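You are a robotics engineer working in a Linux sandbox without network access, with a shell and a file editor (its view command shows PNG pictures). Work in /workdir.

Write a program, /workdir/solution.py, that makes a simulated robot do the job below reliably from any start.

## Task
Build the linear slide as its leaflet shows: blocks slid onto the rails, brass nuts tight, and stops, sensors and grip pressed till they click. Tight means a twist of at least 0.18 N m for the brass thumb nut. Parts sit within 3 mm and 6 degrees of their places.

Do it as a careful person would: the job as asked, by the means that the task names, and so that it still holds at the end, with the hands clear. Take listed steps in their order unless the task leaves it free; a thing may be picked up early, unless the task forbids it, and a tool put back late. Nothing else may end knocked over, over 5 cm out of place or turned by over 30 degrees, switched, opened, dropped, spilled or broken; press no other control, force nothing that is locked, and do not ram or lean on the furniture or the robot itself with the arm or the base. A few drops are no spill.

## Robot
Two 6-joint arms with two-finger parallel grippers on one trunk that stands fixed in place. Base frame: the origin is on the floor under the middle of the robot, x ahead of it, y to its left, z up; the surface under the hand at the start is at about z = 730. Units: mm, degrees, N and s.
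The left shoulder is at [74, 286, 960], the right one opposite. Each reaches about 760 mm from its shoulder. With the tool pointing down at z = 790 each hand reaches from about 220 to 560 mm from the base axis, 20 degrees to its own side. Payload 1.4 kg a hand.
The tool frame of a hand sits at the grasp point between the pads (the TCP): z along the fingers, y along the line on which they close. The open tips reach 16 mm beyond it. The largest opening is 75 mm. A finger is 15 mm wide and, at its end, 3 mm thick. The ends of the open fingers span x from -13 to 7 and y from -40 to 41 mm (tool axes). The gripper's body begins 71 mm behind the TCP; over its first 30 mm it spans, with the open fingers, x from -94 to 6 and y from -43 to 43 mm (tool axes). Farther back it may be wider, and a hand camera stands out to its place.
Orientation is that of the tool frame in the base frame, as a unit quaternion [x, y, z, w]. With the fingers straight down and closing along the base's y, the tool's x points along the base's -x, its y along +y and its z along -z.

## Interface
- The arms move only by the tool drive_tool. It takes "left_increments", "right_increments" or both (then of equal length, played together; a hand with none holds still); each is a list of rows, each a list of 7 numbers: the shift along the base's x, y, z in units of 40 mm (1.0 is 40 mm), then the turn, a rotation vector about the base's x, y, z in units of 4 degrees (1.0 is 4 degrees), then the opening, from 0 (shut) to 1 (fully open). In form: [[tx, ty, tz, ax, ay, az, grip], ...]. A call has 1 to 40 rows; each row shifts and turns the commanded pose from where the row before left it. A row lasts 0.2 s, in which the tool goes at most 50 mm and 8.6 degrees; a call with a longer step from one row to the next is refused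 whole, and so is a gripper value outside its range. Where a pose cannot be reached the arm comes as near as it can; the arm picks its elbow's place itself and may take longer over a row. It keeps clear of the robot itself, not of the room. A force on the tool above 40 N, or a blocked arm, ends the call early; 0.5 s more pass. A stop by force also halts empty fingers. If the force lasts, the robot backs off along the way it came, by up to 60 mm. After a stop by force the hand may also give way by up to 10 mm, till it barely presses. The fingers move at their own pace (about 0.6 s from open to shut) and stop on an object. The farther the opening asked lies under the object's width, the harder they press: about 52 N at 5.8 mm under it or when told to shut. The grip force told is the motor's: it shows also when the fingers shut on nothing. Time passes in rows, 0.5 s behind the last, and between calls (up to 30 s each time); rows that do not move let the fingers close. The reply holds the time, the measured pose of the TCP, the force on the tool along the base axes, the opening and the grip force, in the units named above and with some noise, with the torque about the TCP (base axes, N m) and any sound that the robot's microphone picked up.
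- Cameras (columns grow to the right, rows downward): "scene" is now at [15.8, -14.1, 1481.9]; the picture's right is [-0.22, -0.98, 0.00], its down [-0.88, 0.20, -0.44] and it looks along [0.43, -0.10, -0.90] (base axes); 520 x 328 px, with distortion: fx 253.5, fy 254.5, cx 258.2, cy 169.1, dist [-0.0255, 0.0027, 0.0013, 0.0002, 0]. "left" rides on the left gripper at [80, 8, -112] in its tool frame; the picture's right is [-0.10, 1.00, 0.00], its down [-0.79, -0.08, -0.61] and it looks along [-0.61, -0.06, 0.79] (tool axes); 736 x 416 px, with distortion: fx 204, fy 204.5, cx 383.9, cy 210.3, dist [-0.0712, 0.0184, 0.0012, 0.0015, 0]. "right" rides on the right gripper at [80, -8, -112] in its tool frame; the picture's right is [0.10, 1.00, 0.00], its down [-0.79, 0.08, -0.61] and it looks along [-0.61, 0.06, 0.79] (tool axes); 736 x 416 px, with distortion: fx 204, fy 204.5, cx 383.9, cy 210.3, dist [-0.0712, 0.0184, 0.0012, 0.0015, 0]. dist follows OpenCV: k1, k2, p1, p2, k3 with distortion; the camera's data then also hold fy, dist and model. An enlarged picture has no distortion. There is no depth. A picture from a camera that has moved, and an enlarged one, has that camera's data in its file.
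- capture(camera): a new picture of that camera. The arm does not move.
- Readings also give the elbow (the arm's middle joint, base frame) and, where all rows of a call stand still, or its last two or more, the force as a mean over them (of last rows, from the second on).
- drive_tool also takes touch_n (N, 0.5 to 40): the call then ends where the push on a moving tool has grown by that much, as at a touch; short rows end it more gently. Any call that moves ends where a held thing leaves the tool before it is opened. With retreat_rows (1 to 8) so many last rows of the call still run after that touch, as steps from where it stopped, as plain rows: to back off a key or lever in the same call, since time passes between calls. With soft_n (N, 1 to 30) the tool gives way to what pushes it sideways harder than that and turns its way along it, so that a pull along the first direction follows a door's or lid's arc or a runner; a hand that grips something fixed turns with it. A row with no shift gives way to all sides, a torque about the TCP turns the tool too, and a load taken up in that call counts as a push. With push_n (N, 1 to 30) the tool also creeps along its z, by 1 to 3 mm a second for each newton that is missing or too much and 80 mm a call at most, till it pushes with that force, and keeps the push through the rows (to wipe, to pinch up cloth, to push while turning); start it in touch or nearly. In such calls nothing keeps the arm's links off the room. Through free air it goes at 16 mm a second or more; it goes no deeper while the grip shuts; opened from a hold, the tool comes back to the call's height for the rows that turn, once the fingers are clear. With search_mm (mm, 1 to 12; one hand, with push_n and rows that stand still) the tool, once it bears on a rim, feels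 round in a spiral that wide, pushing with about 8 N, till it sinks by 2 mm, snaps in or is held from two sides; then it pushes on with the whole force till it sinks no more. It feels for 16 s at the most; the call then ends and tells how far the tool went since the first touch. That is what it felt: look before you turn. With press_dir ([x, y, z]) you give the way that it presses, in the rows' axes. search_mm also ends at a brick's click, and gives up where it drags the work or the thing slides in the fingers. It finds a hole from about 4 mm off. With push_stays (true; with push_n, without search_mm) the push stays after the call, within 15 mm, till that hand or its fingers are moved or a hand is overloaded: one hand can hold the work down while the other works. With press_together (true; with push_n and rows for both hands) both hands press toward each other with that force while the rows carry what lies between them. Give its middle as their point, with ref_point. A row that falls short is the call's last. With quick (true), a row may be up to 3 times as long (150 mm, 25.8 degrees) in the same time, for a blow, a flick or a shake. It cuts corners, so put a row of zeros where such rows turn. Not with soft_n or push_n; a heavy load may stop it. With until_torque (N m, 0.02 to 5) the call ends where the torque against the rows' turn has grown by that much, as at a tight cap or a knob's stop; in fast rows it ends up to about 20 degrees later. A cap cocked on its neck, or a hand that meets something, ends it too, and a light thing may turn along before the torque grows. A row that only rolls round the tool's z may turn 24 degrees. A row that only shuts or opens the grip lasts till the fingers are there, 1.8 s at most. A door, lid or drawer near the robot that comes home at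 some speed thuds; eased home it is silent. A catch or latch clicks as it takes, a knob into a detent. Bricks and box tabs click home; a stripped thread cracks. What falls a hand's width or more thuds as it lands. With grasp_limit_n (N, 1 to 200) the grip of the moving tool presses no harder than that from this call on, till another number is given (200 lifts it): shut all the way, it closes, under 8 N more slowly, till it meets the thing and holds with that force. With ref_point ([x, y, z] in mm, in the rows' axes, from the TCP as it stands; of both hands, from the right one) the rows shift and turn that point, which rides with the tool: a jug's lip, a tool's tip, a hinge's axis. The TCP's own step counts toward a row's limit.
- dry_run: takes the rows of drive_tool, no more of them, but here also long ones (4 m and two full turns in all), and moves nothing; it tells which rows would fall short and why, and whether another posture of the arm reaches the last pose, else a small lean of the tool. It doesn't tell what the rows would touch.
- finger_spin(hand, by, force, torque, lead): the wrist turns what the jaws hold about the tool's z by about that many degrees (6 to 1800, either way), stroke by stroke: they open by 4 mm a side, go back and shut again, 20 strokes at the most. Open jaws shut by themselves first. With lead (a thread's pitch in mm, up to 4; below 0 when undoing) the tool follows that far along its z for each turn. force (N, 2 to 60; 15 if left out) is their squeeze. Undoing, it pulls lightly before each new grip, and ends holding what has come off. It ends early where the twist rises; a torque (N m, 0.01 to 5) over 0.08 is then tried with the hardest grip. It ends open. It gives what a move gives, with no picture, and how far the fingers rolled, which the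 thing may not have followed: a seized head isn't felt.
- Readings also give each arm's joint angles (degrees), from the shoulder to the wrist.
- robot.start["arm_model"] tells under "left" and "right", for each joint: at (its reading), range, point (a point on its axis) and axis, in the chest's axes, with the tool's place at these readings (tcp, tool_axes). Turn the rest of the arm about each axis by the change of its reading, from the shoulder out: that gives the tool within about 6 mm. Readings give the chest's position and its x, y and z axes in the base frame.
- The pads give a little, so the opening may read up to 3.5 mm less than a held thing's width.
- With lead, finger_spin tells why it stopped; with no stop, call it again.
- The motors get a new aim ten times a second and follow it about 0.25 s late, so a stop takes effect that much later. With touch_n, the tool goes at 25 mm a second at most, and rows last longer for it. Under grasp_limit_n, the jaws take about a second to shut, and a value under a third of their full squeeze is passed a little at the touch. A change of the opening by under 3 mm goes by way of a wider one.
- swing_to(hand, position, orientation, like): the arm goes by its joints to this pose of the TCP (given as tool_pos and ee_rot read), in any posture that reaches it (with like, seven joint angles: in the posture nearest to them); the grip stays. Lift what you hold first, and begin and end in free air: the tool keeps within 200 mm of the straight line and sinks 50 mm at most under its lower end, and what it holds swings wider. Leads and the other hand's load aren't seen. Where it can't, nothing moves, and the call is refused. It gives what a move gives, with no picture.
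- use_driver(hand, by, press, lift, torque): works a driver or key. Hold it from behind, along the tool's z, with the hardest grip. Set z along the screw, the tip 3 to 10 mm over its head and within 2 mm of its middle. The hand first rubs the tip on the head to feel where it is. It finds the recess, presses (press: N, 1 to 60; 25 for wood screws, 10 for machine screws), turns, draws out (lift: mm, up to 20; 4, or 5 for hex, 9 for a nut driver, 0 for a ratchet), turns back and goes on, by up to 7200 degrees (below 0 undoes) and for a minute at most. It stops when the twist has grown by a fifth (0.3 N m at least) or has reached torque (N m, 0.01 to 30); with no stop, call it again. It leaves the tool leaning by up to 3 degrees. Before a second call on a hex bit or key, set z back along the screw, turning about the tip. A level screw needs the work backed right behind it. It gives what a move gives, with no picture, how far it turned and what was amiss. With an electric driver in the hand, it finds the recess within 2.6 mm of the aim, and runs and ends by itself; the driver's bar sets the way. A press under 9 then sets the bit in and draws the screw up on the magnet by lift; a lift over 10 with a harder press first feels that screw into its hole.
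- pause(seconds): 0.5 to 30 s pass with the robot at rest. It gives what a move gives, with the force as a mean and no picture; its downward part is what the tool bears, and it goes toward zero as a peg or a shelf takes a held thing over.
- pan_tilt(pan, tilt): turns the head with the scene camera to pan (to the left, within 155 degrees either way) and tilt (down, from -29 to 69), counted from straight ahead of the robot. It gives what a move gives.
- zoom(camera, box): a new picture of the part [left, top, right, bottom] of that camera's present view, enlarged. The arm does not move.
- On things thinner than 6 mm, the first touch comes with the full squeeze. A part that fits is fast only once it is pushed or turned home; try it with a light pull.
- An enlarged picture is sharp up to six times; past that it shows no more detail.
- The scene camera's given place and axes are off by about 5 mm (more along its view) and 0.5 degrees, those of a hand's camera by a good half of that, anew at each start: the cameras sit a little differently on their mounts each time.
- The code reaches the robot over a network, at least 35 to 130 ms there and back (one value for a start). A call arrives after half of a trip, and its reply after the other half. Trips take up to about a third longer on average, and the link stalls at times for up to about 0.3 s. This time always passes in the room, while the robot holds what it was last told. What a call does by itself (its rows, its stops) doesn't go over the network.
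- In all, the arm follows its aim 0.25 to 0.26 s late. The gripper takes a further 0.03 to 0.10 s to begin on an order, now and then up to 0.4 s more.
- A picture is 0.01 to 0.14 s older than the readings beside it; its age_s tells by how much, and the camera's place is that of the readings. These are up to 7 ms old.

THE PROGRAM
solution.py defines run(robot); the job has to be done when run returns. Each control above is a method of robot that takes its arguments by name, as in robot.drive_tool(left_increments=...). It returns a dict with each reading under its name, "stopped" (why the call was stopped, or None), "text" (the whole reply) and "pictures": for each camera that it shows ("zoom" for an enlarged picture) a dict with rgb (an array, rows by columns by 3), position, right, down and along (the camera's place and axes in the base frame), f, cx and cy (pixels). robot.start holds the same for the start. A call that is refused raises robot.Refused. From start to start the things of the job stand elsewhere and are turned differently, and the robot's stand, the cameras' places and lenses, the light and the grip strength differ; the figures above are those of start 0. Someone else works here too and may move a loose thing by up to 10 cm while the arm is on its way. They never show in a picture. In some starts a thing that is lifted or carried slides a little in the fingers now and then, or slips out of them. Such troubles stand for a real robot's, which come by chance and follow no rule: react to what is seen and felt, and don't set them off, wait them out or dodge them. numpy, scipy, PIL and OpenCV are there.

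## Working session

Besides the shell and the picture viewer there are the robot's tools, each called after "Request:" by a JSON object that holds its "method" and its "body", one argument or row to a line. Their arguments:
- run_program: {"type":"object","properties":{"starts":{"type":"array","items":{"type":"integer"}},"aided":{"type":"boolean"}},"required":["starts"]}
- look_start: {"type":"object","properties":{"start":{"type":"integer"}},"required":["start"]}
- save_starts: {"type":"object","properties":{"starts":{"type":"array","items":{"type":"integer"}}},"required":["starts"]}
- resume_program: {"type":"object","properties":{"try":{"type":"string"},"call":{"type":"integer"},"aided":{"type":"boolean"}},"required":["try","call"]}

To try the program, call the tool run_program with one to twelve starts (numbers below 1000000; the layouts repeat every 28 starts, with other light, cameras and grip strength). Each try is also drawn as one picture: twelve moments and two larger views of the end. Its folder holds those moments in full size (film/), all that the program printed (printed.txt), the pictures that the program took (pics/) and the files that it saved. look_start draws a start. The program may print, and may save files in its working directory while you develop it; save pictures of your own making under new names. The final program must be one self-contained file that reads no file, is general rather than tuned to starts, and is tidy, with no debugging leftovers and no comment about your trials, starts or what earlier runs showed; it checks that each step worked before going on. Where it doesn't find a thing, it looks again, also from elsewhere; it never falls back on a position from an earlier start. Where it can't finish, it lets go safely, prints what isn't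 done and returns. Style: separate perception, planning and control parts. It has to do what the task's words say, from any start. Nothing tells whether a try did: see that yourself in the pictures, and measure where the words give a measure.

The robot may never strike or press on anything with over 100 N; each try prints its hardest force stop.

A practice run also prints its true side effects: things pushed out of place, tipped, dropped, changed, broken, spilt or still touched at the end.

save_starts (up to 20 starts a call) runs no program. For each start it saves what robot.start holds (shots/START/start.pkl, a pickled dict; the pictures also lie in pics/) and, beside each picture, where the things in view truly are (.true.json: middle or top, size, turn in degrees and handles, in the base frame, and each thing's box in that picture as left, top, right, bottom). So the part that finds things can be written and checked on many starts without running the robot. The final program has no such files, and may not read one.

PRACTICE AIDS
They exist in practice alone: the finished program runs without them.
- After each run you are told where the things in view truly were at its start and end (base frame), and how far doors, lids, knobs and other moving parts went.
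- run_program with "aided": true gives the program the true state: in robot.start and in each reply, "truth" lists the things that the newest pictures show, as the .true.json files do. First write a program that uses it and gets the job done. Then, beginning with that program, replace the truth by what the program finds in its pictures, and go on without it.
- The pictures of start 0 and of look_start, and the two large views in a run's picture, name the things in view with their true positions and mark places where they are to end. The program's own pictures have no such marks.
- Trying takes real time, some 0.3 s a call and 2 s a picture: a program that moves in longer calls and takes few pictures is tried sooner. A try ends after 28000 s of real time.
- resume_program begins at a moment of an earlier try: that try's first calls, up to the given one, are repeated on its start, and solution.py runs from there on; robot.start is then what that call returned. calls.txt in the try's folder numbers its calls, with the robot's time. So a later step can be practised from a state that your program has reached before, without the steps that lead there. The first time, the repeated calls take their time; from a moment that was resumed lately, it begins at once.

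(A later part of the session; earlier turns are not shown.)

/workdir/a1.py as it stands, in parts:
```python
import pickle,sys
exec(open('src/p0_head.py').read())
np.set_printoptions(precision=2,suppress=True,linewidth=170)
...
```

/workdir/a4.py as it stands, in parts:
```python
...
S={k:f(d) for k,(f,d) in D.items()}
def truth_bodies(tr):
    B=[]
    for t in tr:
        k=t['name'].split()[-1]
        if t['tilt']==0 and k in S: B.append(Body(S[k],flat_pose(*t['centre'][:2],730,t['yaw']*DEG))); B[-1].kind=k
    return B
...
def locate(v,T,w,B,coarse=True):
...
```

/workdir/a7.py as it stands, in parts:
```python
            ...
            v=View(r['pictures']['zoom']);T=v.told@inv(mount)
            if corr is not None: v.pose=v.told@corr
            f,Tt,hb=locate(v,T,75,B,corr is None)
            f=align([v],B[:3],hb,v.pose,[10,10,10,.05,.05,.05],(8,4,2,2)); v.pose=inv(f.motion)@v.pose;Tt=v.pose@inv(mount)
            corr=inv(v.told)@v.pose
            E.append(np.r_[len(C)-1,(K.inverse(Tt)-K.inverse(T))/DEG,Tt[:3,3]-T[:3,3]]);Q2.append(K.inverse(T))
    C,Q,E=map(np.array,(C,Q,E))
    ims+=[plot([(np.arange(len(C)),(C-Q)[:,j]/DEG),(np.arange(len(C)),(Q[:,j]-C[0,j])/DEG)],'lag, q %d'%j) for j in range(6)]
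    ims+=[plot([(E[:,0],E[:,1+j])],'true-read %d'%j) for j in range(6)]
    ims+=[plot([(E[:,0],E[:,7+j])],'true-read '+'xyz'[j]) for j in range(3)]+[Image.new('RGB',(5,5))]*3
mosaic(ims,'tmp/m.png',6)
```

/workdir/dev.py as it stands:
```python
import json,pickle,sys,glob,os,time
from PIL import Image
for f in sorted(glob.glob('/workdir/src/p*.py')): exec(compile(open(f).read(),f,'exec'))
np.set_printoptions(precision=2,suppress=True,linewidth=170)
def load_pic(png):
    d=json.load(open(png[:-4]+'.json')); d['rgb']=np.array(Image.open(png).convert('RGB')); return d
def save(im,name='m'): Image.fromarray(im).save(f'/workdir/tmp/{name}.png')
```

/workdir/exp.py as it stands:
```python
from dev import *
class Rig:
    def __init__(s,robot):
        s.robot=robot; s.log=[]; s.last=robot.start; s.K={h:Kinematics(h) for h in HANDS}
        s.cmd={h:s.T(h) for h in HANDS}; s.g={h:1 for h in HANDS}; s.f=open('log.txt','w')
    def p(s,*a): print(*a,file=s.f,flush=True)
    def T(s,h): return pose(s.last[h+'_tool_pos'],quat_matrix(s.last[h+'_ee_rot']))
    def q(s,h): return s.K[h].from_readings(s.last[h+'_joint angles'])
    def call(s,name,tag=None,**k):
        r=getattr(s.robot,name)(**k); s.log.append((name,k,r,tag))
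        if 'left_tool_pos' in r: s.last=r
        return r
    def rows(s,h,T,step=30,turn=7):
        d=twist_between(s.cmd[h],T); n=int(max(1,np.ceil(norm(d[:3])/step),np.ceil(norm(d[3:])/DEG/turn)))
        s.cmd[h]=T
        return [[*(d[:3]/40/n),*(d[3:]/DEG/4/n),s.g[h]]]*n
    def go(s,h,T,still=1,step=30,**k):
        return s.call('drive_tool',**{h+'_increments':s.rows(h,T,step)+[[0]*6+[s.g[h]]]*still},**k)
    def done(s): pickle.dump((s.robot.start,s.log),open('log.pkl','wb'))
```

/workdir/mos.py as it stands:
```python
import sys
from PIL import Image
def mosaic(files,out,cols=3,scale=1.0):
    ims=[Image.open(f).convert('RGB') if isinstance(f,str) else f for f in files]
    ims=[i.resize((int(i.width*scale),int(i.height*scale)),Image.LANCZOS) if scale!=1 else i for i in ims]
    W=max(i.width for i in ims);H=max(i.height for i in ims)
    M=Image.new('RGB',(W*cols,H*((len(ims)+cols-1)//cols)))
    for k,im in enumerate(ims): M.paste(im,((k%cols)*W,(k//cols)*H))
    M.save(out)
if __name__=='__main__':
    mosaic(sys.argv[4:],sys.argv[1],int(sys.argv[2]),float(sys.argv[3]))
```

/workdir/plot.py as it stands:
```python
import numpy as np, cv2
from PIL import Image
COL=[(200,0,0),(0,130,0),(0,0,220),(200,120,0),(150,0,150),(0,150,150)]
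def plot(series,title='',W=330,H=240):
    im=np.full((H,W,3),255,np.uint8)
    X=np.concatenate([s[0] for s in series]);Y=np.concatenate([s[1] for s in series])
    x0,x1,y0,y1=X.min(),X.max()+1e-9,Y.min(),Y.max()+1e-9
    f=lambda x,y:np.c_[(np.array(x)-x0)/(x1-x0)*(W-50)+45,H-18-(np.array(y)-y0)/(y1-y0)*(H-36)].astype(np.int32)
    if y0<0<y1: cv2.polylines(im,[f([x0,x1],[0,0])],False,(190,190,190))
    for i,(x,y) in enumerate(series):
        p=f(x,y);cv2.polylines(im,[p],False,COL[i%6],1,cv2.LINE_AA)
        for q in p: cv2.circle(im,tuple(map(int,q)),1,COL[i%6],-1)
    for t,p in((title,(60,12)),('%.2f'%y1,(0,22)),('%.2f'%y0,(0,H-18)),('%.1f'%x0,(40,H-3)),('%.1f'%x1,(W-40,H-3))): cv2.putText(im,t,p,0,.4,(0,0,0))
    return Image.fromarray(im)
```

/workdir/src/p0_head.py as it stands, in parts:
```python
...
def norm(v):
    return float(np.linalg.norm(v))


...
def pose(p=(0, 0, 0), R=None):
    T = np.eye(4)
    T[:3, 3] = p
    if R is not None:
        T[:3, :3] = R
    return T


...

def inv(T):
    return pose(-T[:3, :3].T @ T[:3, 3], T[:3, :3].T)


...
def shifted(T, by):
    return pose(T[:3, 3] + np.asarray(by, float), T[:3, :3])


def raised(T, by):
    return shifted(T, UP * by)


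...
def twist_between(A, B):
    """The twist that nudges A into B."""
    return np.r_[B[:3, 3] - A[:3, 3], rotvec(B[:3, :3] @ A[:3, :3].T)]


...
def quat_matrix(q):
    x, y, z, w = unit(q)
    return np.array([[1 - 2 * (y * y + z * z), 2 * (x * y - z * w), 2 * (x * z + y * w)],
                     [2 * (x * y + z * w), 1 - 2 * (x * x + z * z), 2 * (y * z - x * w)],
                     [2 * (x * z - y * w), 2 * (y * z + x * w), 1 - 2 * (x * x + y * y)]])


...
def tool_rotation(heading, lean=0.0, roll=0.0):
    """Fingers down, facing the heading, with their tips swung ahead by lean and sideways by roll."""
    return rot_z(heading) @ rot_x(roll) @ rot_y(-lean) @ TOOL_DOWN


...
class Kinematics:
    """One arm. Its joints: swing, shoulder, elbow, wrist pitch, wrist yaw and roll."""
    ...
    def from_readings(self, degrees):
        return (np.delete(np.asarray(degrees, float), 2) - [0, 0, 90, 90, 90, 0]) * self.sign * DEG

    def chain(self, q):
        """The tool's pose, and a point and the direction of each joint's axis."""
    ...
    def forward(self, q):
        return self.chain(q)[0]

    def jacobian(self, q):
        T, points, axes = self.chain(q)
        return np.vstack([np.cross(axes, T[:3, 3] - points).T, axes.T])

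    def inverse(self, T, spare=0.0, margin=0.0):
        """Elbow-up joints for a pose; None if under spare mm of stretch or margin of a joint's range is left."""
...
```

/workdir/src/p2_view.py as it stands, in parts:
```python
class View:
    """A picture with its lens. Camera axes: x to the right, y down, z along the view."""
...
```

View /workdir/tmp/m.png

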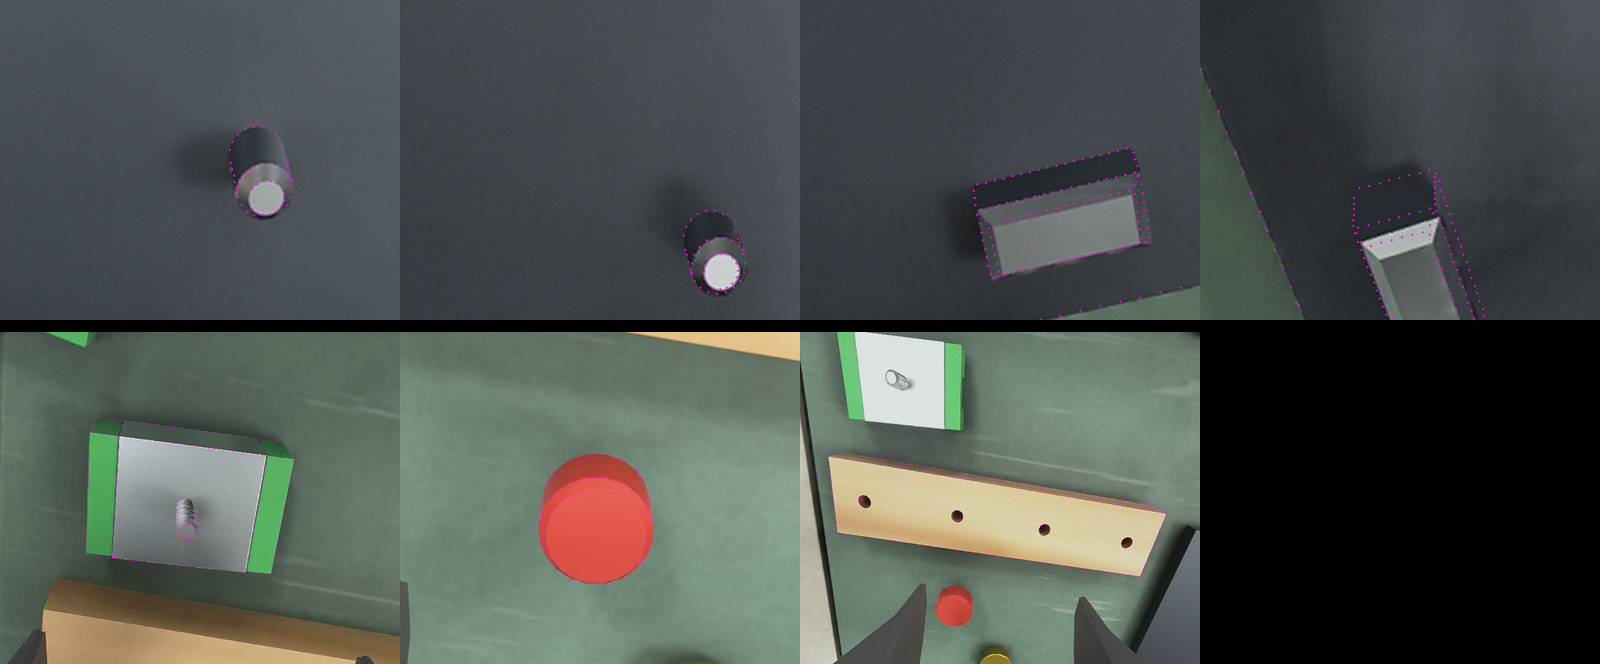

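```bash
cd /workdir; export OMP_NUM_THREADS=1; rm -f tmp/m*.png; sed -i 's|(K.inverse(Tt)-K.inverse(T))/DEG|np.linalg.solve(K.jacobian(Q[-1]),twist_between(T,Tt))/DEG|; s|if corr is not None: v.pose=v.told@corr|if corr is None: corr=inv(cal[0][1])@cal[0][2]; corr=inv(mount)@corr@mount\n            v.pose=v.told@corr|; s|    C=\[\];Q|    cal=pickle.load(open("tmp/cal.pkl","rb"))[run.replace("7_","5_")][1:]\n    C=[];Q|; s|f,Tt,hb=locate(v,T,75,B,corr is None)|hb=[Body(fingers(75),v.pose@inv(mount),4)]|' a7.py; python3 a7.py
```

```text
(no output)
```

View /workdir/tmp/m.png

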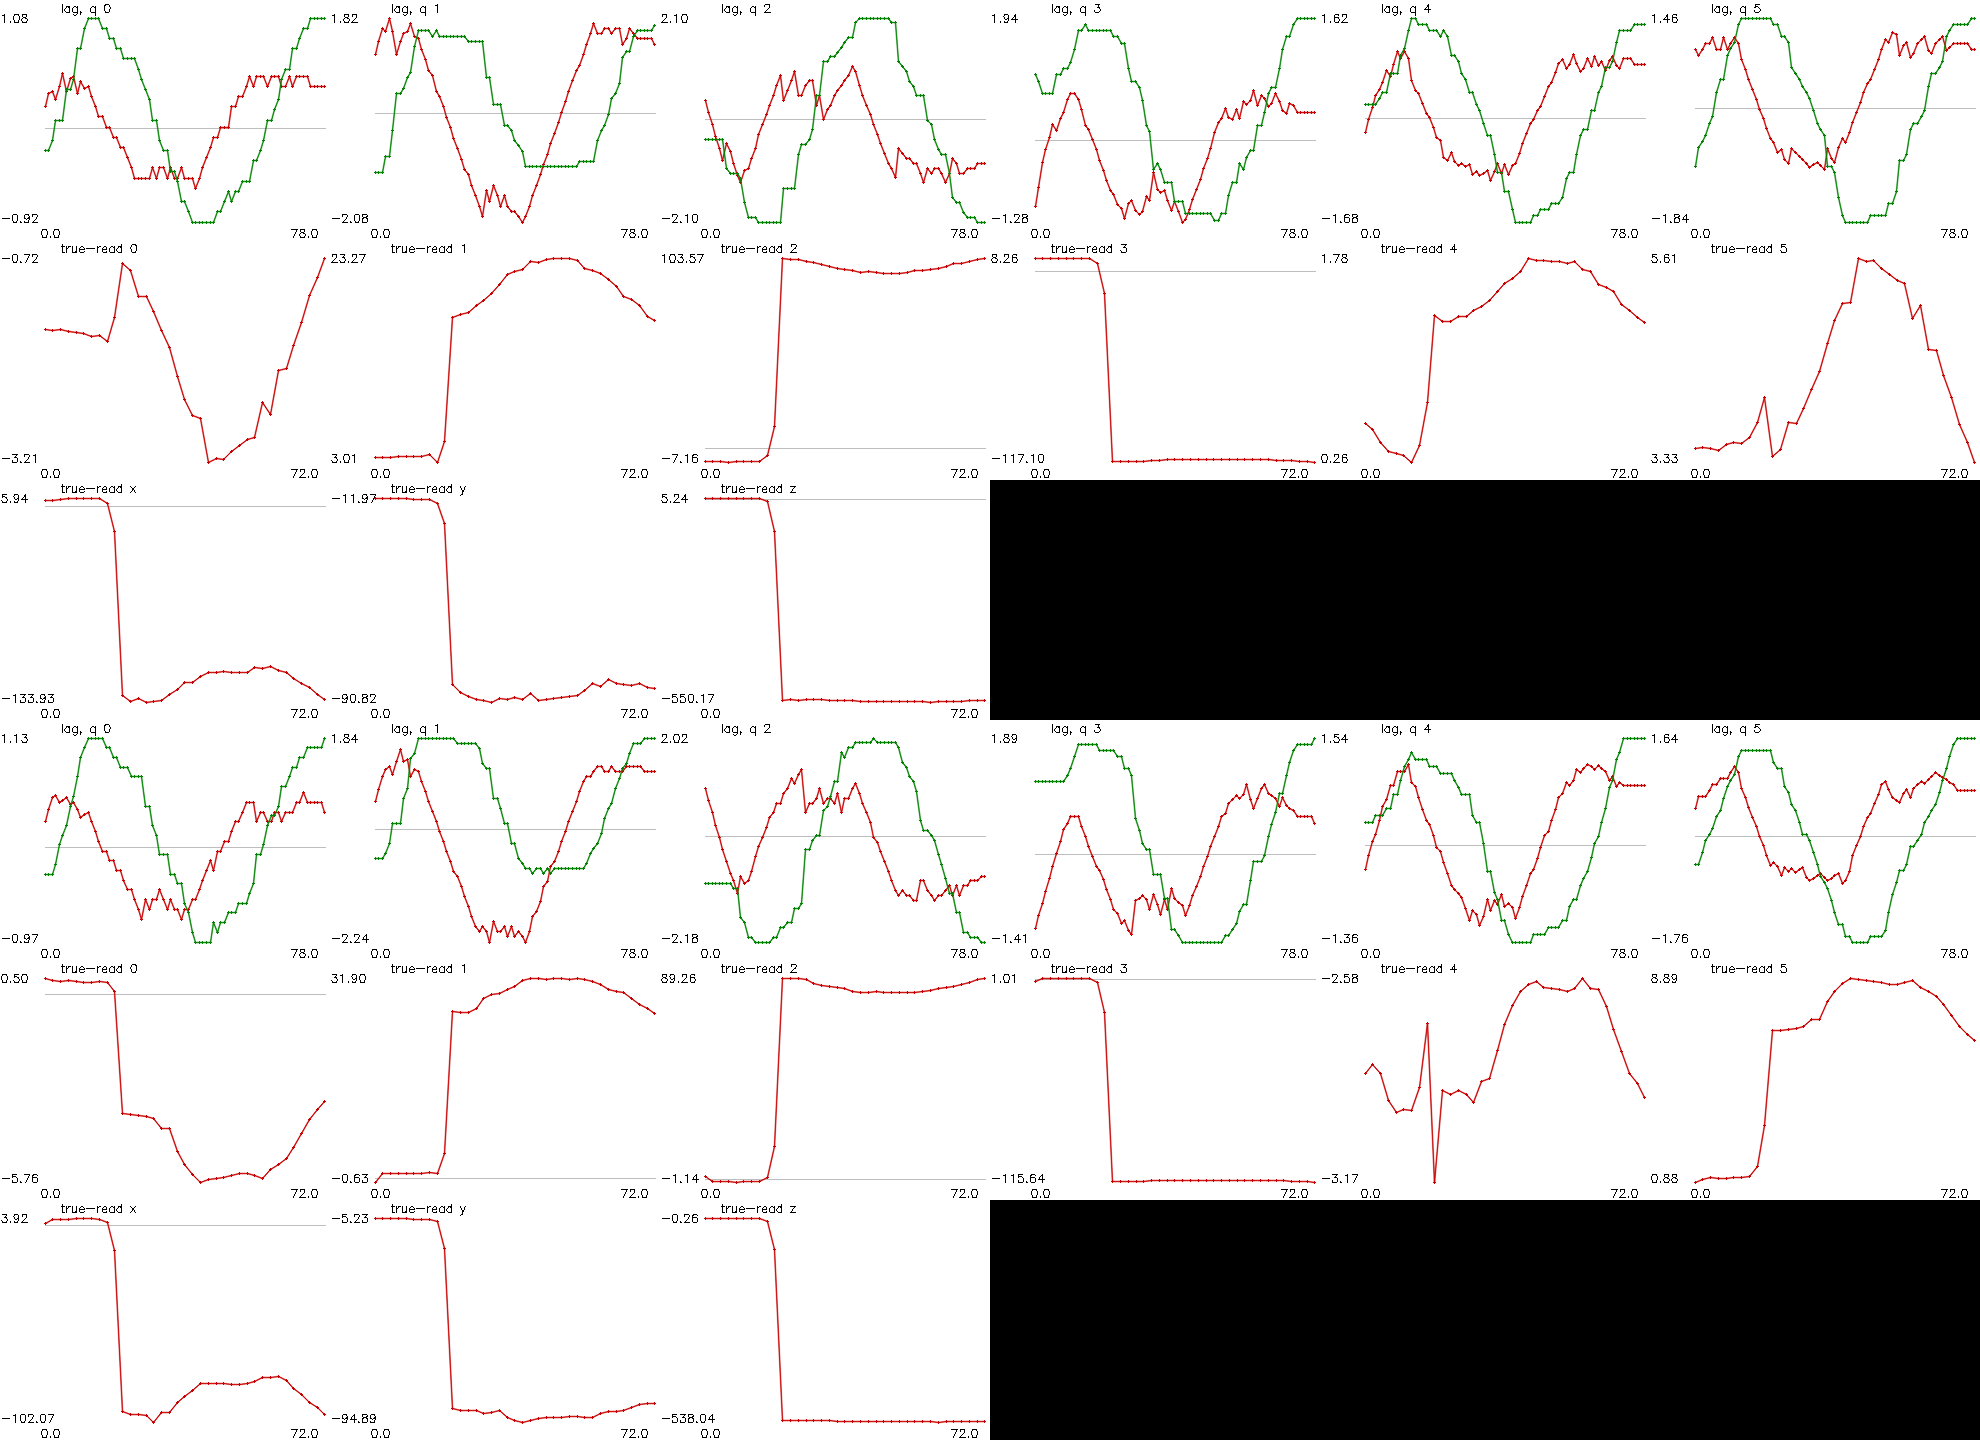

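```bash
cd /workdir; export OMP_NUM_THREADS=1; rm -f tmp/m*.png; python3 - <<'EOF'
s=open('src/p0_head.py').read()
s=s.replace('''def inv(T):
    return pose(-T[:3, :3].T @ T[:3, 3], T[:3, :3].T)
''','''def inv(T):
    return np.linalg.inv(T)
''')
open('src/p0_head.py','w').write(s)
s=open('a7.py').read()
s=s.replace("    ims+=[plot([(np.arange","    if 0: ims+=[plot([(np.arange").replace("+[Image.new('RGB',(5,5))]*3","").replace("'tmp/m.png',6)","'tmp/m.png',9,.65)")
open('a7.py','w').write(s)
EOF
python3 a7.py
```

```text
(no output)
```

View /workdir/tmp/m.png

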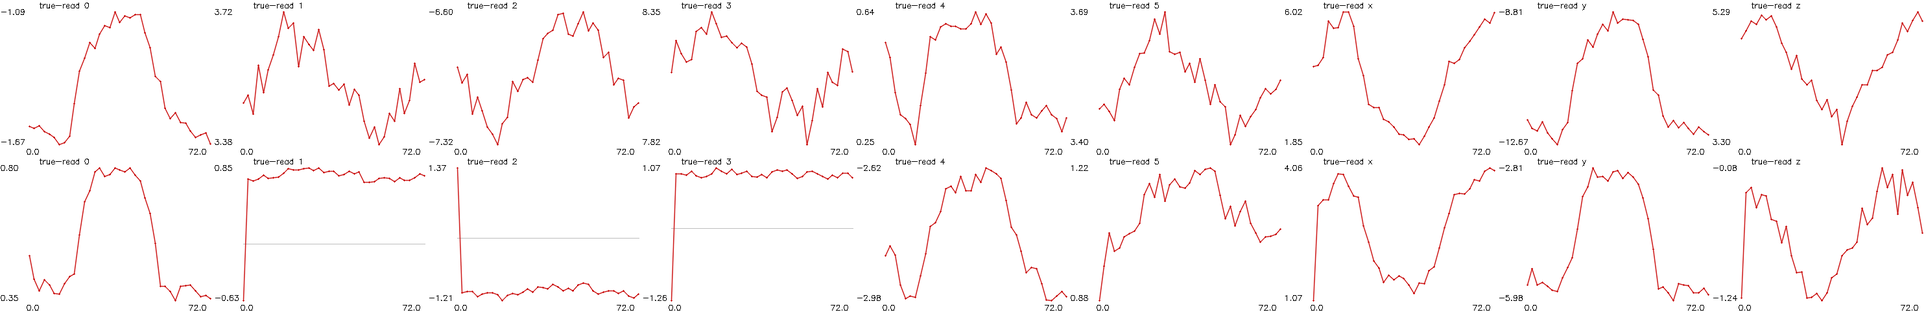

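```bash
cd /workdir; cat > solution.py <<'EOF'
import sys; sys.path.insert(0,'/workdir')
from exp import *
def run(robot):
    g=Rig(robot); h='right'; K=g.K[h]
    g.go('left',pose([200,480,950],tool_rotation(0.5)))
    bed=robot.start['truth'][0]['centre']
    rng=np.random.default_rng(int(abs(bed[1])))
    if bed[1]<0:
        T=pose([bed[0]+10,bed[1]-70,835],tool_rotation(0.6,0.15)); q0=K.inverse(T)
        g.go(h,raised(T,50)); g.go(h,T)
        band=np.array([0.45,1.75,1.05,0.95,0.85,0.95])*DEG
        g.go(h,K.forward(g.q(h)))
        for i in range(200):
            q=g.q(h); hold=i%2
            sg=np.where(np.abs(q-q0)>1.5*DEG,np.sign(q0-q),rng.choice([-1,1],6))
            A=sg*(band*0.8+rng.uniform(0,1.2 if hold else 2.0,6)*DEG*[.6,1,1,1,1,1])
            rows=g.rows(h,K.forward(q+A),50,8.5)+[[0]*6+[1]]*hold+g.rows(h,K.forward(q),50,8.5)
            g.call('drive_tool',(hold,A,len(rows)),right_increments=rows)
    else:
        g.g[h]=0
        T=pose([bed[0]-10,bed[1]-120,790],tool_rotation(0.55,0))
        g.go(h,raised(T,80)); g.go(h,T)
        for i in range(26):
            r=g.go(h,raised(T,-10-2.5*i),still=0,tag=raised(T,-10-2.5*i)); g.call('capture',camera=h)
            if r['stopped'] or r['right_contact_force'][2]>22: break
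        g.go(h,raised(T,20))
        T=pose([bed[0]+110,bed[1]-20,790],tool_rotation(0.6,0.35))
        g.go(h,T); g.go(h,raised(T,-34),step=10); g.call('capture',camera=h)
        for i in range(12):
            r=g.go(h,shifted(T,[-6*i,0,-34]),still=0)
            c=g.call('capture',camera=h)
            g.p(r['right_tool_pos'],r['right_contact_force'],r['stopped'],c['truth'][0]['centre'],c['truth'][0]['yaw'])
            if r['stopped'] or norm(r['right_contact_force'])>22: break
        g.go(h,raised(T,60))
    g.done()
EOF
```

```text
(no output)
```

Request:
{"method": "run_program", "body": {
  "starts": [0,8,1],
  "aided": true
}}

```text
start 0: the program ran to its end; ended at 244 s after 204 calls; force stops 0; side effects: none; picture: runs/008_start0/film.png
truly, at the start (base frame, mm): slide bed middle [405.0, -22.0, 742.0], turned -90.0 degrees; slide rail middle [267.0, 9.0, 737.0], turned -92.0 degrees; slide rail middle [206.0, 18.0, 737.0], turned 88.0 degrees; runner block middle [544.0, -361.0, 751.0], turned -56.0 degrees; runner block middle [275.0, -369.0, 751.0], turned -86.0 degrees; runner block middle [516.0, -262.0, 751.0], turned -65.0 degrees; runner block middle [211.0, -414.0, 751.0], turned -8.0 degrees; slide table middle [407.0, 314.0, 748.0], turned 89.0 degrees; white scale bar middle [315.0, 252.0, 737.0], turned 82.0 degrees; brass thumb nut middle [186.0, -352.0, 737.0], turned 160.0 degrees; red end stop middle [205.0, -253.0, 742.0], turned -63.0 degrees; brass thumb nut middle [205.0, -158.0, 737.0], turned 125.0 degrees; red end stop middle [390.0, -335.0, 749.0], turned -37.0 degrees; brass thumb nut middle [219.0, -223.0, 737.0], turned 167.0 degrees; red end stop middle [207.0, -311.0, 749.0], turned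 -73.0 degrees; brass thumb nut middle [449.0, -298.0, 737.0], turned 144.0 degrees
truly, at the end (base frame, mm): slide bed middle [405.0, -22.0, 742.0], turned -90.0 degrees; slide rail middle [267.0, 9.0, 737.0], turned -92.0 degrees; slide rail middle [206.0, 18.0, 737.0], turned 88.0 degrees; runner block middle [544.0, -361.0, 751.0], turned -56.0 degrees; runner block middle [275.0, -369.0, 751.0], turned -86.0 degrees; runner block middle [516.0, -262.0, 751.0], turned -65.0 degrees; runner block middle [211.0, -414.0, 751.0], turned -8.0 degrees; slide table middle [407.0, 314.0, 748.0], turned 89.0 degrees; white scale bar middle [315.0, 252.0, 737.0], turned 82.0 degrees; brass thumb nut middle [186.0, -352.0, 737.0], turned 160.0 degrees; red end stop middle [205.0, -253.0, 742.0], turned -63.0 degrees; brass thumb nut middle [205.0, -158.0, 737.0], turned 125.0 degrees; red end stop middle [390.0, -335.0, 749.0], turned -37.0 degrees; brass thumb nut middle [219.0, -223.0, 737.0], turned 167.0 degrees; red end stop middle [207.0, -311.0, 749.0], turned -73.0 degrees; brass thumb nut middle [449.0, -298.0, 737.0], turned 144.0 degrees

start 8: the program ran to its end; ended at 220 s after 204 calls; force stops 0; side effects: none; picture: runs/008_start8/film.png
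truly, at the start (base frame, mm): slide bed middle [405.0, -72.0, 742.0], turned -90.0 degrees; slide rail middle [267.0, -35.0, 737.0], turned -96.0 degrees; slide rail middle [202.0, -23.0, 737.0], turned 100.0 degrees; runner block middle [474.0, -295.0, 751.0], turned -102.0 degrees; runner block middle [479.0, -378.0, 751.0], turned 130.0 degrees; runner block middle [401.0, -323.0, 751.0], turned -77.0 degrees; runner block middle [558.0, -368.0, 751.0], turned -19.0 degrees; slide table middle [494.0, 270.0, 748.0], turned -82.0 degrees; white scale bar middle [284.0, 287.0, 737.0], turned 25.0 degrees; brass thumb nut middle [189.0, -293.0, 737.0], turned 55.0 degrees; red end stop middle [267.0, -186.0, 749.0], turned -89.0 degrees; brass thumb nut middle [234.0, -410.0, 737.0], turned 75.0 degrees; red end stop middle [631.0, -352.0, 749.0], turned 36.0 degrees; brass thumb nut middle [402.0, -400.0, 737.0], turned 61.0 degrees; red end stop middle [223.0, -348.0, 749.0], turned 70.0 degrees; brass thumb nut middle [223.0, -184.0, 737.0], turned -102.0 degrees
truly, at the end (base frame, mm): slide bed middle [405.0, -72.0, 742.0], turned -90.0 degrees; slide rail middle [267.0, -35.0, 737.0], turned -96.0 degrees; slide rail middle [202.0, -23.0, 737.0], turned 100.0 degrees; runner block middle [474.0, -295.0, 751.0], turned -102.0 degrees; runner block middle [479.0, -378.0, 751.0], turned 130.0 degrees; runner block middle [401.0, -323.0, 751.0], turned -77.0 degrees; runner block middle [558.0, -368.0, 751.0], turned -19.0 degrees; slide table middle [494.0, 270.0, 748.0], turned -82.0 degrees; white scale bar middle [284.0, 287.0, 737.0], turned 25.0 degrees; brass thumb nut middle [189.0, -293.0, 737.0], turned 55.0 degrees; red end stop middle [267.0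, -186.0, 749.0], turned -89.0 degrees; brass thumb nut middle [234.0, -410.0, 737.0], turned 75.0 degrees; red end stop middle [631.0, -352.0, 749.0], turned 36.0 degrees; brass thumb nut middle [402.0, -400.0, 737.0], turned 61.0 degrees; red end stop middle [223.0, -348.0, 749.0], turned 70.0 degrees; brass thumb nut middle [223.0, -184.0, 737.0], turned -102.0 degrees

start 1: the program ran to its end; ended at 46 s after 84 calls; force stops 0; side effects: none; picture: runs/008_start1/film.png
truly, at the start (base frame, mm): slide bed middle [405.0, 28.0, 742.0], turned -90.0 degrees; slide rail middle [179.0, 202.0, 737.0], turned -93.0 degrees; slide rail middle [219.0, 152.0, 737.0], turned -89.0 degrees; runner block middle [503.0, -176.0, 751.0], turned 175.0 degrees; runner block middle [588.0, -229.0, 751.0], turned -13.0 degrees; runner block middle [432.0, -207.0, 751.0], turned -75.0 degrees; runner block middle [198.0, -55.0, 751.0], turned 164.0 degrees; slide table middle [420.0, 346.0, 748.0], turned -80.0 degrees; white scale bar middle [322.0, 347.0, 737.0], turned -91.0 degrees; brass thumb nut middle [196.0, -378.0, 737.0], turned -75.0 degrees; red end stop middle [182.0, -213.0, 749.0], turned 132.0 degrees; brass thumb nut middle [265.0, -137.0, 737.0], turned -31.0 degrees; red end stop middle [414.0, -291.0, 749.0], turned 2.0 degrees; brass thumb nut middle [253.0, -268.0, 737.0], turned -107.0 degrees; red end stop middle [512.0, -259.0, 749.0], turned 156.0 degrees; brass thumb nut middle [273.0, -216.0, 737.0], turned -17.0 degrees
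truly, at the end (base frame, mm): slide bed middle [404.0, 28.0, 742.0], turned -90.0 degrees; slide rail middle [179.0, 202.0, 737.0], turned -93.0 degrees; slide rail middle [219.0, 152.0, 737.0], turned -89.0 degrees; runner block middle [503.0, -176.0, 751.0], turned 175.0 degrees; runner block middle [588.0, -229.0, 751.0], turned -13.0 degrees; runner block middle [432.0, -207.0, 751.0], turned -75.0 degrees; runner block middle [198.0, -55.0, 751.0], turned 164.0 degrees; slide table middle [420.0, 346.0, 748.0], turned -80.0 degrees; white scale bar middle [322.0, 347.0, 737.0], turned -91.0 degrees; brass thumb nut middle [196.0, -378.0, 737.0], turned -75.0 degrees; red end stop middle [182.0, -213.0, 749.0], turned 132.0 degrees; brass thumb nut middle [265.0, -137.0, 737.0], turned -31.0 degrees; red end stop middle [414.0, -291.0, 749.0], turned 2.0 degrees; brass thumb nut middle [253.0, -268.0, 737.0], turned -107.0 degrees; red end stop middle [512.0, -259.0, 749.0], turned 156.0 degrees; brass thumb nut middle [273.0, -216.0, 737.0], turned -17.0 degrees
```

```bash
cd /workdir; export OMP_NUM_THREADS=1; rm -f tmp/m*.png; cat runs/008_start1/log.txt; cat > a8.py <<'EOF'
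from a4 import *
from plot import plot
def fine_q(K,r,h):
    q=K.from_readings(r[h+'_joint angles']); T,P,A=K.chain(q); J=K.jacobian(q)
    E=np.zeros((3,6));E[:,:2]=np.cross(A[:2],P[2]-P[:2]).T
    w=np.r_[[1/.1]*3,[1/(.05*DEG)]*3,[1/(.03*DEG)]*6]
    return q+np.linalg.lstsq(np.vstack([J,np.eye(6)])*w[:,None],np.r_[twist_between(T,pose(r[h+'_tool_pos'],quat_matrix(r[h+'_ee_rot']))),np.zeros(6)]*w,rcond=None)[0]
h='right';K=Kinematics(h);R={0:[],1:[]}
if __name__=='__main__':
  for run in('008_start0','008_start8'):
    s,L=pickle.load(open(f'runs/{run}/log.pkl','rb'));d={0:[],1:[]};ts=[]
    for n,k,r,tag in L:
        q=fine_q(K,r,h)
        if tag is not None and tag[2]==2+tag[0]: d[tag[0]].append(np.r_[tag[1],q-qp]/DEG);ts.append(r['time'])
        qp=q
    print(np.diff(ts)[:12])
    for k in d:R[k].append(np.array(d[k]))
  import plot as P
  ims=[]
  for k in R:
    for j in range(6):
        ims.append(plot([(np.sort(a[:,j]),a[np.argsort(a[:,j]),6+j]) for a in R[k]],'hold%d j%d'%(k,j)))
  mosaic(ims,'tmp/m.png',6)
  S['bed']=bed(dict(t=12,hr=2.95,hx=86,y=36,pr=2.45,pr2=1.5,ph=11.7,pc=2,px=50,sh=11.5,sx=62,sy=73,tx=50,ty=73,tl=15,tw=7,th=9,tc=2,ti=1))
  s,L=pickle.load(open(f'runs/008_start1/log.pkl','rb'));B=truth_bodies(s['truth']);tag0=None
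  for n,k,r,tag in L:
    if n=='drive_tool': last=r;tag0=tag
    if n=='capture' and tag0 is not None:
        q=fine_q(K,last,h);v=View(r['pictures'][h]);T=K.forward(q);f,Tt,hb=locate(v,T,0,B);d=twist_between(T,Tt)
        print(tag0[2,3],'true',Tt[:3,3].round(1),'d',d[:3].round(1),(d[3:]/DEG).round(1),'lag',((K.inverse(tag0)-q)/DEG).round(1),last['right_contact_force'])
EOF
python3 a8.py
```

```text
[520.6, 7.9, 771.6] [-0.4, 0.0, 1.3] None [405.0, 28.0, 742.0] -90.0
[511.4, 5.9, 760.9] [1.1, 0.4, 1.0] None [405.0, 28.0, 742.0] -90.0
[503.2, 3.1, 749.7] [4.1, 1.6, 1.6] None [405.0, 28.0, 742.0] -90.0
[502.6, 3.7, 749.9] [5.3, 2.2, 1.1] None [405.0, 28.0, 742.0] -90.0
[501.4, 3.6, 750.0] [5.9, 2.4, -0.1] None [405.0, 28.0, 742.0] -90.0
[495.9, 4.1, 750.0] [6.0, 2.5, 0.4] None [405.0, 28.0, 742.0] -90.0
[495.0, 4.1, 750.1] [5.8, 2.9, -0.4] None [405.0, 28.0, 742.0] -90.0
[494.6, 4.3, 750.2] [7.0, 2.4, -1.1] None [405.0, 28.0, 742.0] -90.0
[494.5, 4.1, 750.4] [8.4, 2.8, -1.8] None [405.0, 28.0, 742.0] -90.0
[493.4, 4.4, 750.7] [9.6, 2.6, -2.6] None [405.0, 28.0, 742.0] -90.0
[491.7, 4.4, 752.3] [10.4, 1.7, -2.7] None [405.0, 28.0, 742.0] -90.0
[489.4, 4.4, 754.6] [10.3, 2.3, -3.6] None [405.0, 28.0, 742.0] -90.0
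[1.4 1.  1.4 1.  1.5 1.  1.3 1.1 1.3 1.  1.4 1.1]
[1.1 1.  1.1 1.  1.1 1.  1.1 1.  1.1 1.  1.1 1. ]
780.0 true [402.8 -91.6 786.9] d [ 4.9 -2.1 -2.3] [-0.3 -0.5  0.7] lag [ 0.2  1.2  0.3 -0.4 -0.6  0.6] [-0.2, 0.8, 0.4]
777.5 true [402.3 -92.1 783.4] d [ 4.8 -2.4 -2.5] [-0.4 -0.5  0.7] lag [ 0.2  1.1  0.3 -0.5 -0.6  0.6] [-0.3, -0.4, 1.0]
775.0 true [402.5 -91.5 782.7] d [ 4.5 -2.1 -2.4] [-0.4 -0.5  0.7] lag [ 0.2  1.2  0.5 -0.7 -0.6  0.6] [0.0, -0.8, 1.4]
772.5 true [403.5 -91.4 781. ] d [ 4.8 -2.6 -2.5] [-0.4 -0.5  0.7] lag [ 0.2  1.3  0.6 -0.7 -0.6  0.6] [1.0, 0.0, 0.9]
770.0 true [403.3 -91.  777.9] d [ 4.9 -2.  -2.4] [-0.4 -0.5  0.7] lag [ 0.2  1.2  0.7 -0.8 -0.6  0.6] [0.1, -0.9, 0.5]
767.5 true [403.5 -91.1 776.2] d [ 4.5 -2.  -2.5] [-0.4 -0.5  0.8] lag [ 0.3  1.2  0.8 -0.9 -0.6  0.6] [0.9, -0.3, 0.5]
765.0 true [403.  -91.2 772. ] d [ 4.2 -1.6 -2.9] [-0.2 -0.8  0.8] lag [ 0.3  1.   0.9 -1.  -0.6  0.5] [-0.9, -0.2, 0.8]
762.5 true [404.6 -90.5 771. ] d [ 4.7 -2.2 -2.6] [-0.4 -0.5  0.7] lag [ 0.2  1.1  1.  -0.9 -0.6  0.5] [-0.6, 0.4, 2.2]
760.0 true [405.  -90.5 769. ] d [ 5.2 -2.4 -2.4] [-0.4 -0.5  0.7] lag [ 0.2  1.3  0.8 -0.8 -0.6  0.5] [0.6, -0.3, 1.6]
757.5 true [404.2 -90.8 765.7] d [ 5.  -2.3 -2.6] [-0.4 -0.4  0.7] lag [ 0.2  1.1  0.9 -1.  -0.6  0.5] [-1.0, 0.2, 1.8]
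755.0 true [405.2 -89.9 764.5] d [ 5.1 -2.3 -2.4] [-0.4 -0.4  0.7] lag [ 0.2  1.3  0.9 -0.9 -0.6  0.5] [-0.6, 0.4, 1.2]
752.5 true [404.7 -90.2 761.3] d [ 4.8 -1.8 -2.6] [-0.4 -0.4  0.8] lag [ 0.2  1.2  1.  -1.  -0.6  0.5] [-0.6, -0.6, 0.6]
750.0 true [405.  -89.9 758.5] d [ 4.7 -2.2 -2.7] [-0.3 -0.7  0.7] lag [ 0.2  1.1  1.  -0.9 -0.6  0.5] [0.0, 0.5, 1.3]
747.5 true [405.1 -90.  757.5] d [ 4.8 -2.1 -2.4] [-0.4 -0.5  0.7] lag [ 0.2  1.2  1.1 -1.2 -0.6  0.5] [0.2, 0.5, 4.4]
745.0 true [405.1 -90.  757.6] d [ 4.8 -2.1 -2.3] [-0.3 -0.6  0.7] lag [ 0.2  1.6  1.2 -1.6 -0.6  0.5] [0.1, -0.7, 5.2]
742.5 true [405.1 -90.  757.6] d [ 4.8 -2.1 -2.1] [-0.3 -0.6  0.7] lag [ 0.2  1.9  1.2 -1.9 -0.6  0.5] [0.7, -0.2, 6.8]
740.0 true [405.2 -90.  757.6] d [ 4.8 -2.2 -2. ] [-0.4 -0.5  0.7] lag [ 0.2  2.2  1.2 -2.2 -0.6  0.5] [-0.9, -0.4, 7.5]
737.5 true [405.  -90.  757.6] d [ 4.8 -2.1 -1.9] [-0.4 -0.5  0.7] lag [ 0.2  2.5  1.3 -2.6 -0.6  0.5] [-0.7, -0.4, 8.8]
735.0 true [405.1 -90.1 757.5] d [ 4.9 -2.2 -1.8] [-0.3 -0.5  0.7] lag [ 0.2  2.7  1.3 -2.9 -0.6  0.5] [-0.8, -1.3, 9.7]
732.5 true [405.1 -90.  757.5] d [ 4.9 -2.2 -1.7] [-0.3 -0.5  0.7] lag [ 0.2  3.1  1.4 -3.3 -0.6  0.5] [-1.8, -1.4, 11.2]
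730.0 true [405.1 -90.1 757.4] d [ 4.9 -2.2 -1.6] [-0.3 -0.6  0.7] lag [ 0.2  3.4  1.4 -3.6 -0.6  0.5] [-1.8, -1.5, 10.5]
727.5 true [405.1 -90.  757.6] d [ 5.  -2.2 -1.3] [-0.4 -0.5  0.7] lag [ 0.2  3.7  1.4 -4.  -0.6  0.5] [-2.4, -0.7, 11.4]
725.0 true [405.1 -90.  757.4] d [ 5.  -2.2 -1.2] [-0.4 -0.5  0.7] lag [ 0.2  4.   1.4 -4.3 -0.6  0.5] [-0.5, -0.8, 13.3]
722.5 true [405.1 -90.  757.3] d [ 4.9 -2.3 -1.1] [-0.3 -0.6  0.7] lag [ 0.2  4.3  1.5 -4.7 -0.6  0.5] [-2.0, -0.6, 14.1]
720.0 true [405.2 -90.1 757.3] d [ 5.  -2.3 -0.9] [-0.4 -0.6  0.7] lag [ 0.2  4.6  1.4 -4.9 -0.6  0.5] [-3.6, -2.1, 15.3]
717.5 true [405.2 -90.  757.5] d [ 5.  -2.2 -0.6] [-0.4 -0.5  0.7] lag [ 0.2  4.9  1.5 -5.3 -0.6  0.5] [-4.0, -3.5, 17.4]
```

View /workdir/tmp/m.png

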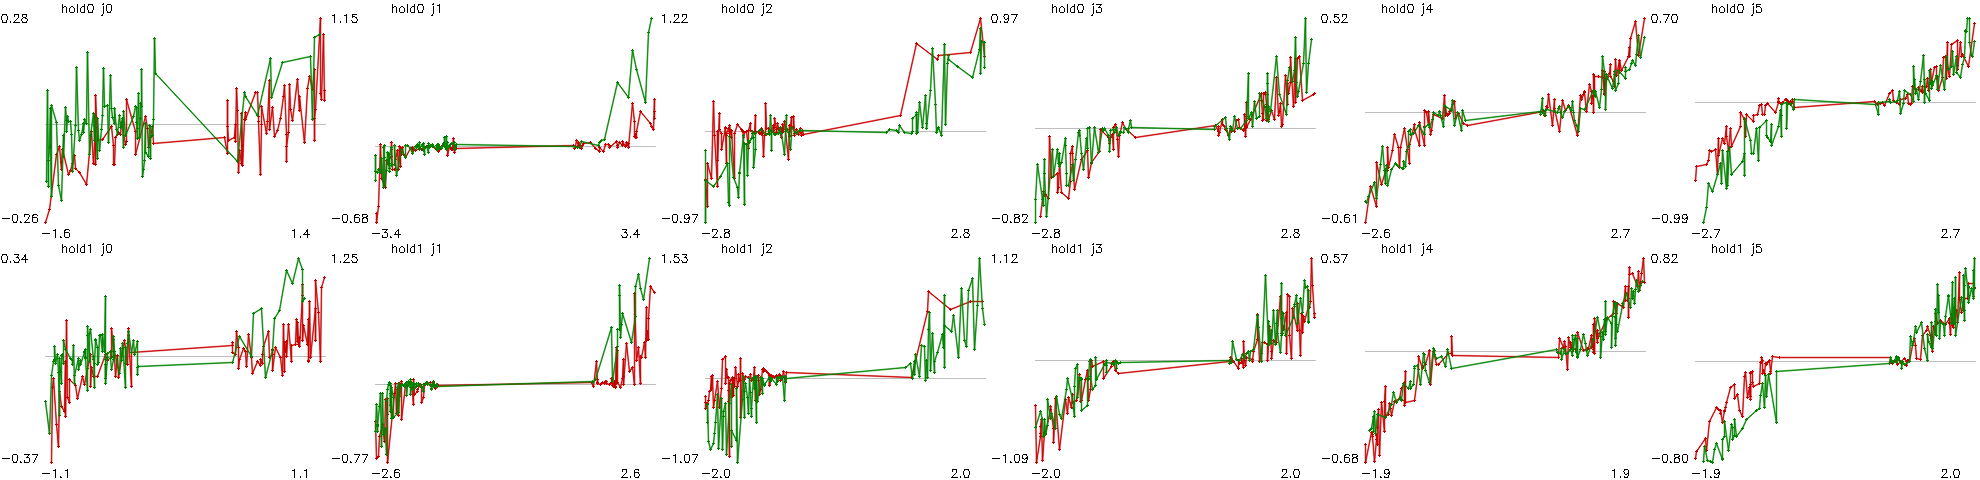

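Request:
{"method": "save_starts", "body": {
  "starts": [14,15,16,17,18,19,20,21,22,23,24,25,26,27]
}}

```text
shots/14: start.pkl, pics/000_scene.true.json, pics/000_right.true.json, pics/000_left.true.json
shots/15: start.pkl, pics/000_scene.true.json, pics/000_right.true.json, pics/000_left.true.json
shots/16: start.pkl, pics/000_scene.true.json, pics/000_right.true.json, pics/000_left.true.json
shots/17: start.pkl, pics/000_scene.true.json, pics/000_right.true.json, pics/000_left.true.json
shots/18: start.pkl, pics/000_scene.true.json, pics/000_right.true.json, pics/000_left.true.json
shots/19: start.pkl, pics/000_scene.true.json, pics/000_right.true.json, pics/000_left.true.json
shots/20: start.pkl, pics/000_scene.true.json, pics/000_right.true.json, pics/000_left.true.json
shots/21: start.pkl, pics/000_scene.true.json, pics/000_right.true.json, pics/000_left.true.json
shots/22: start.pkl, pics/000_scene.true.json, pics/000_right.true.json, pics/000_left.true.json
shots/23: start.pkl, pics/000_scene.true.json, pics/000_right.true.json, pics/000_left.true.json
shots/24: start.pkl, pics/000_scene.true.json, pics/000_right.true.json, pics/000_left.true.json
shots/25: start.pkl, pics/000_scene.true.json, pics/000_right.true.json, pics/000_left.true.json
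shots/26: start.pkl, pics/000_scene.true.json, pics/000_right.true.json, pics/000_left.true.json
shots/27: start.pkl, pics/000_scene.true.json, pics/000_right.true.json, pics/000_left.true.json
```

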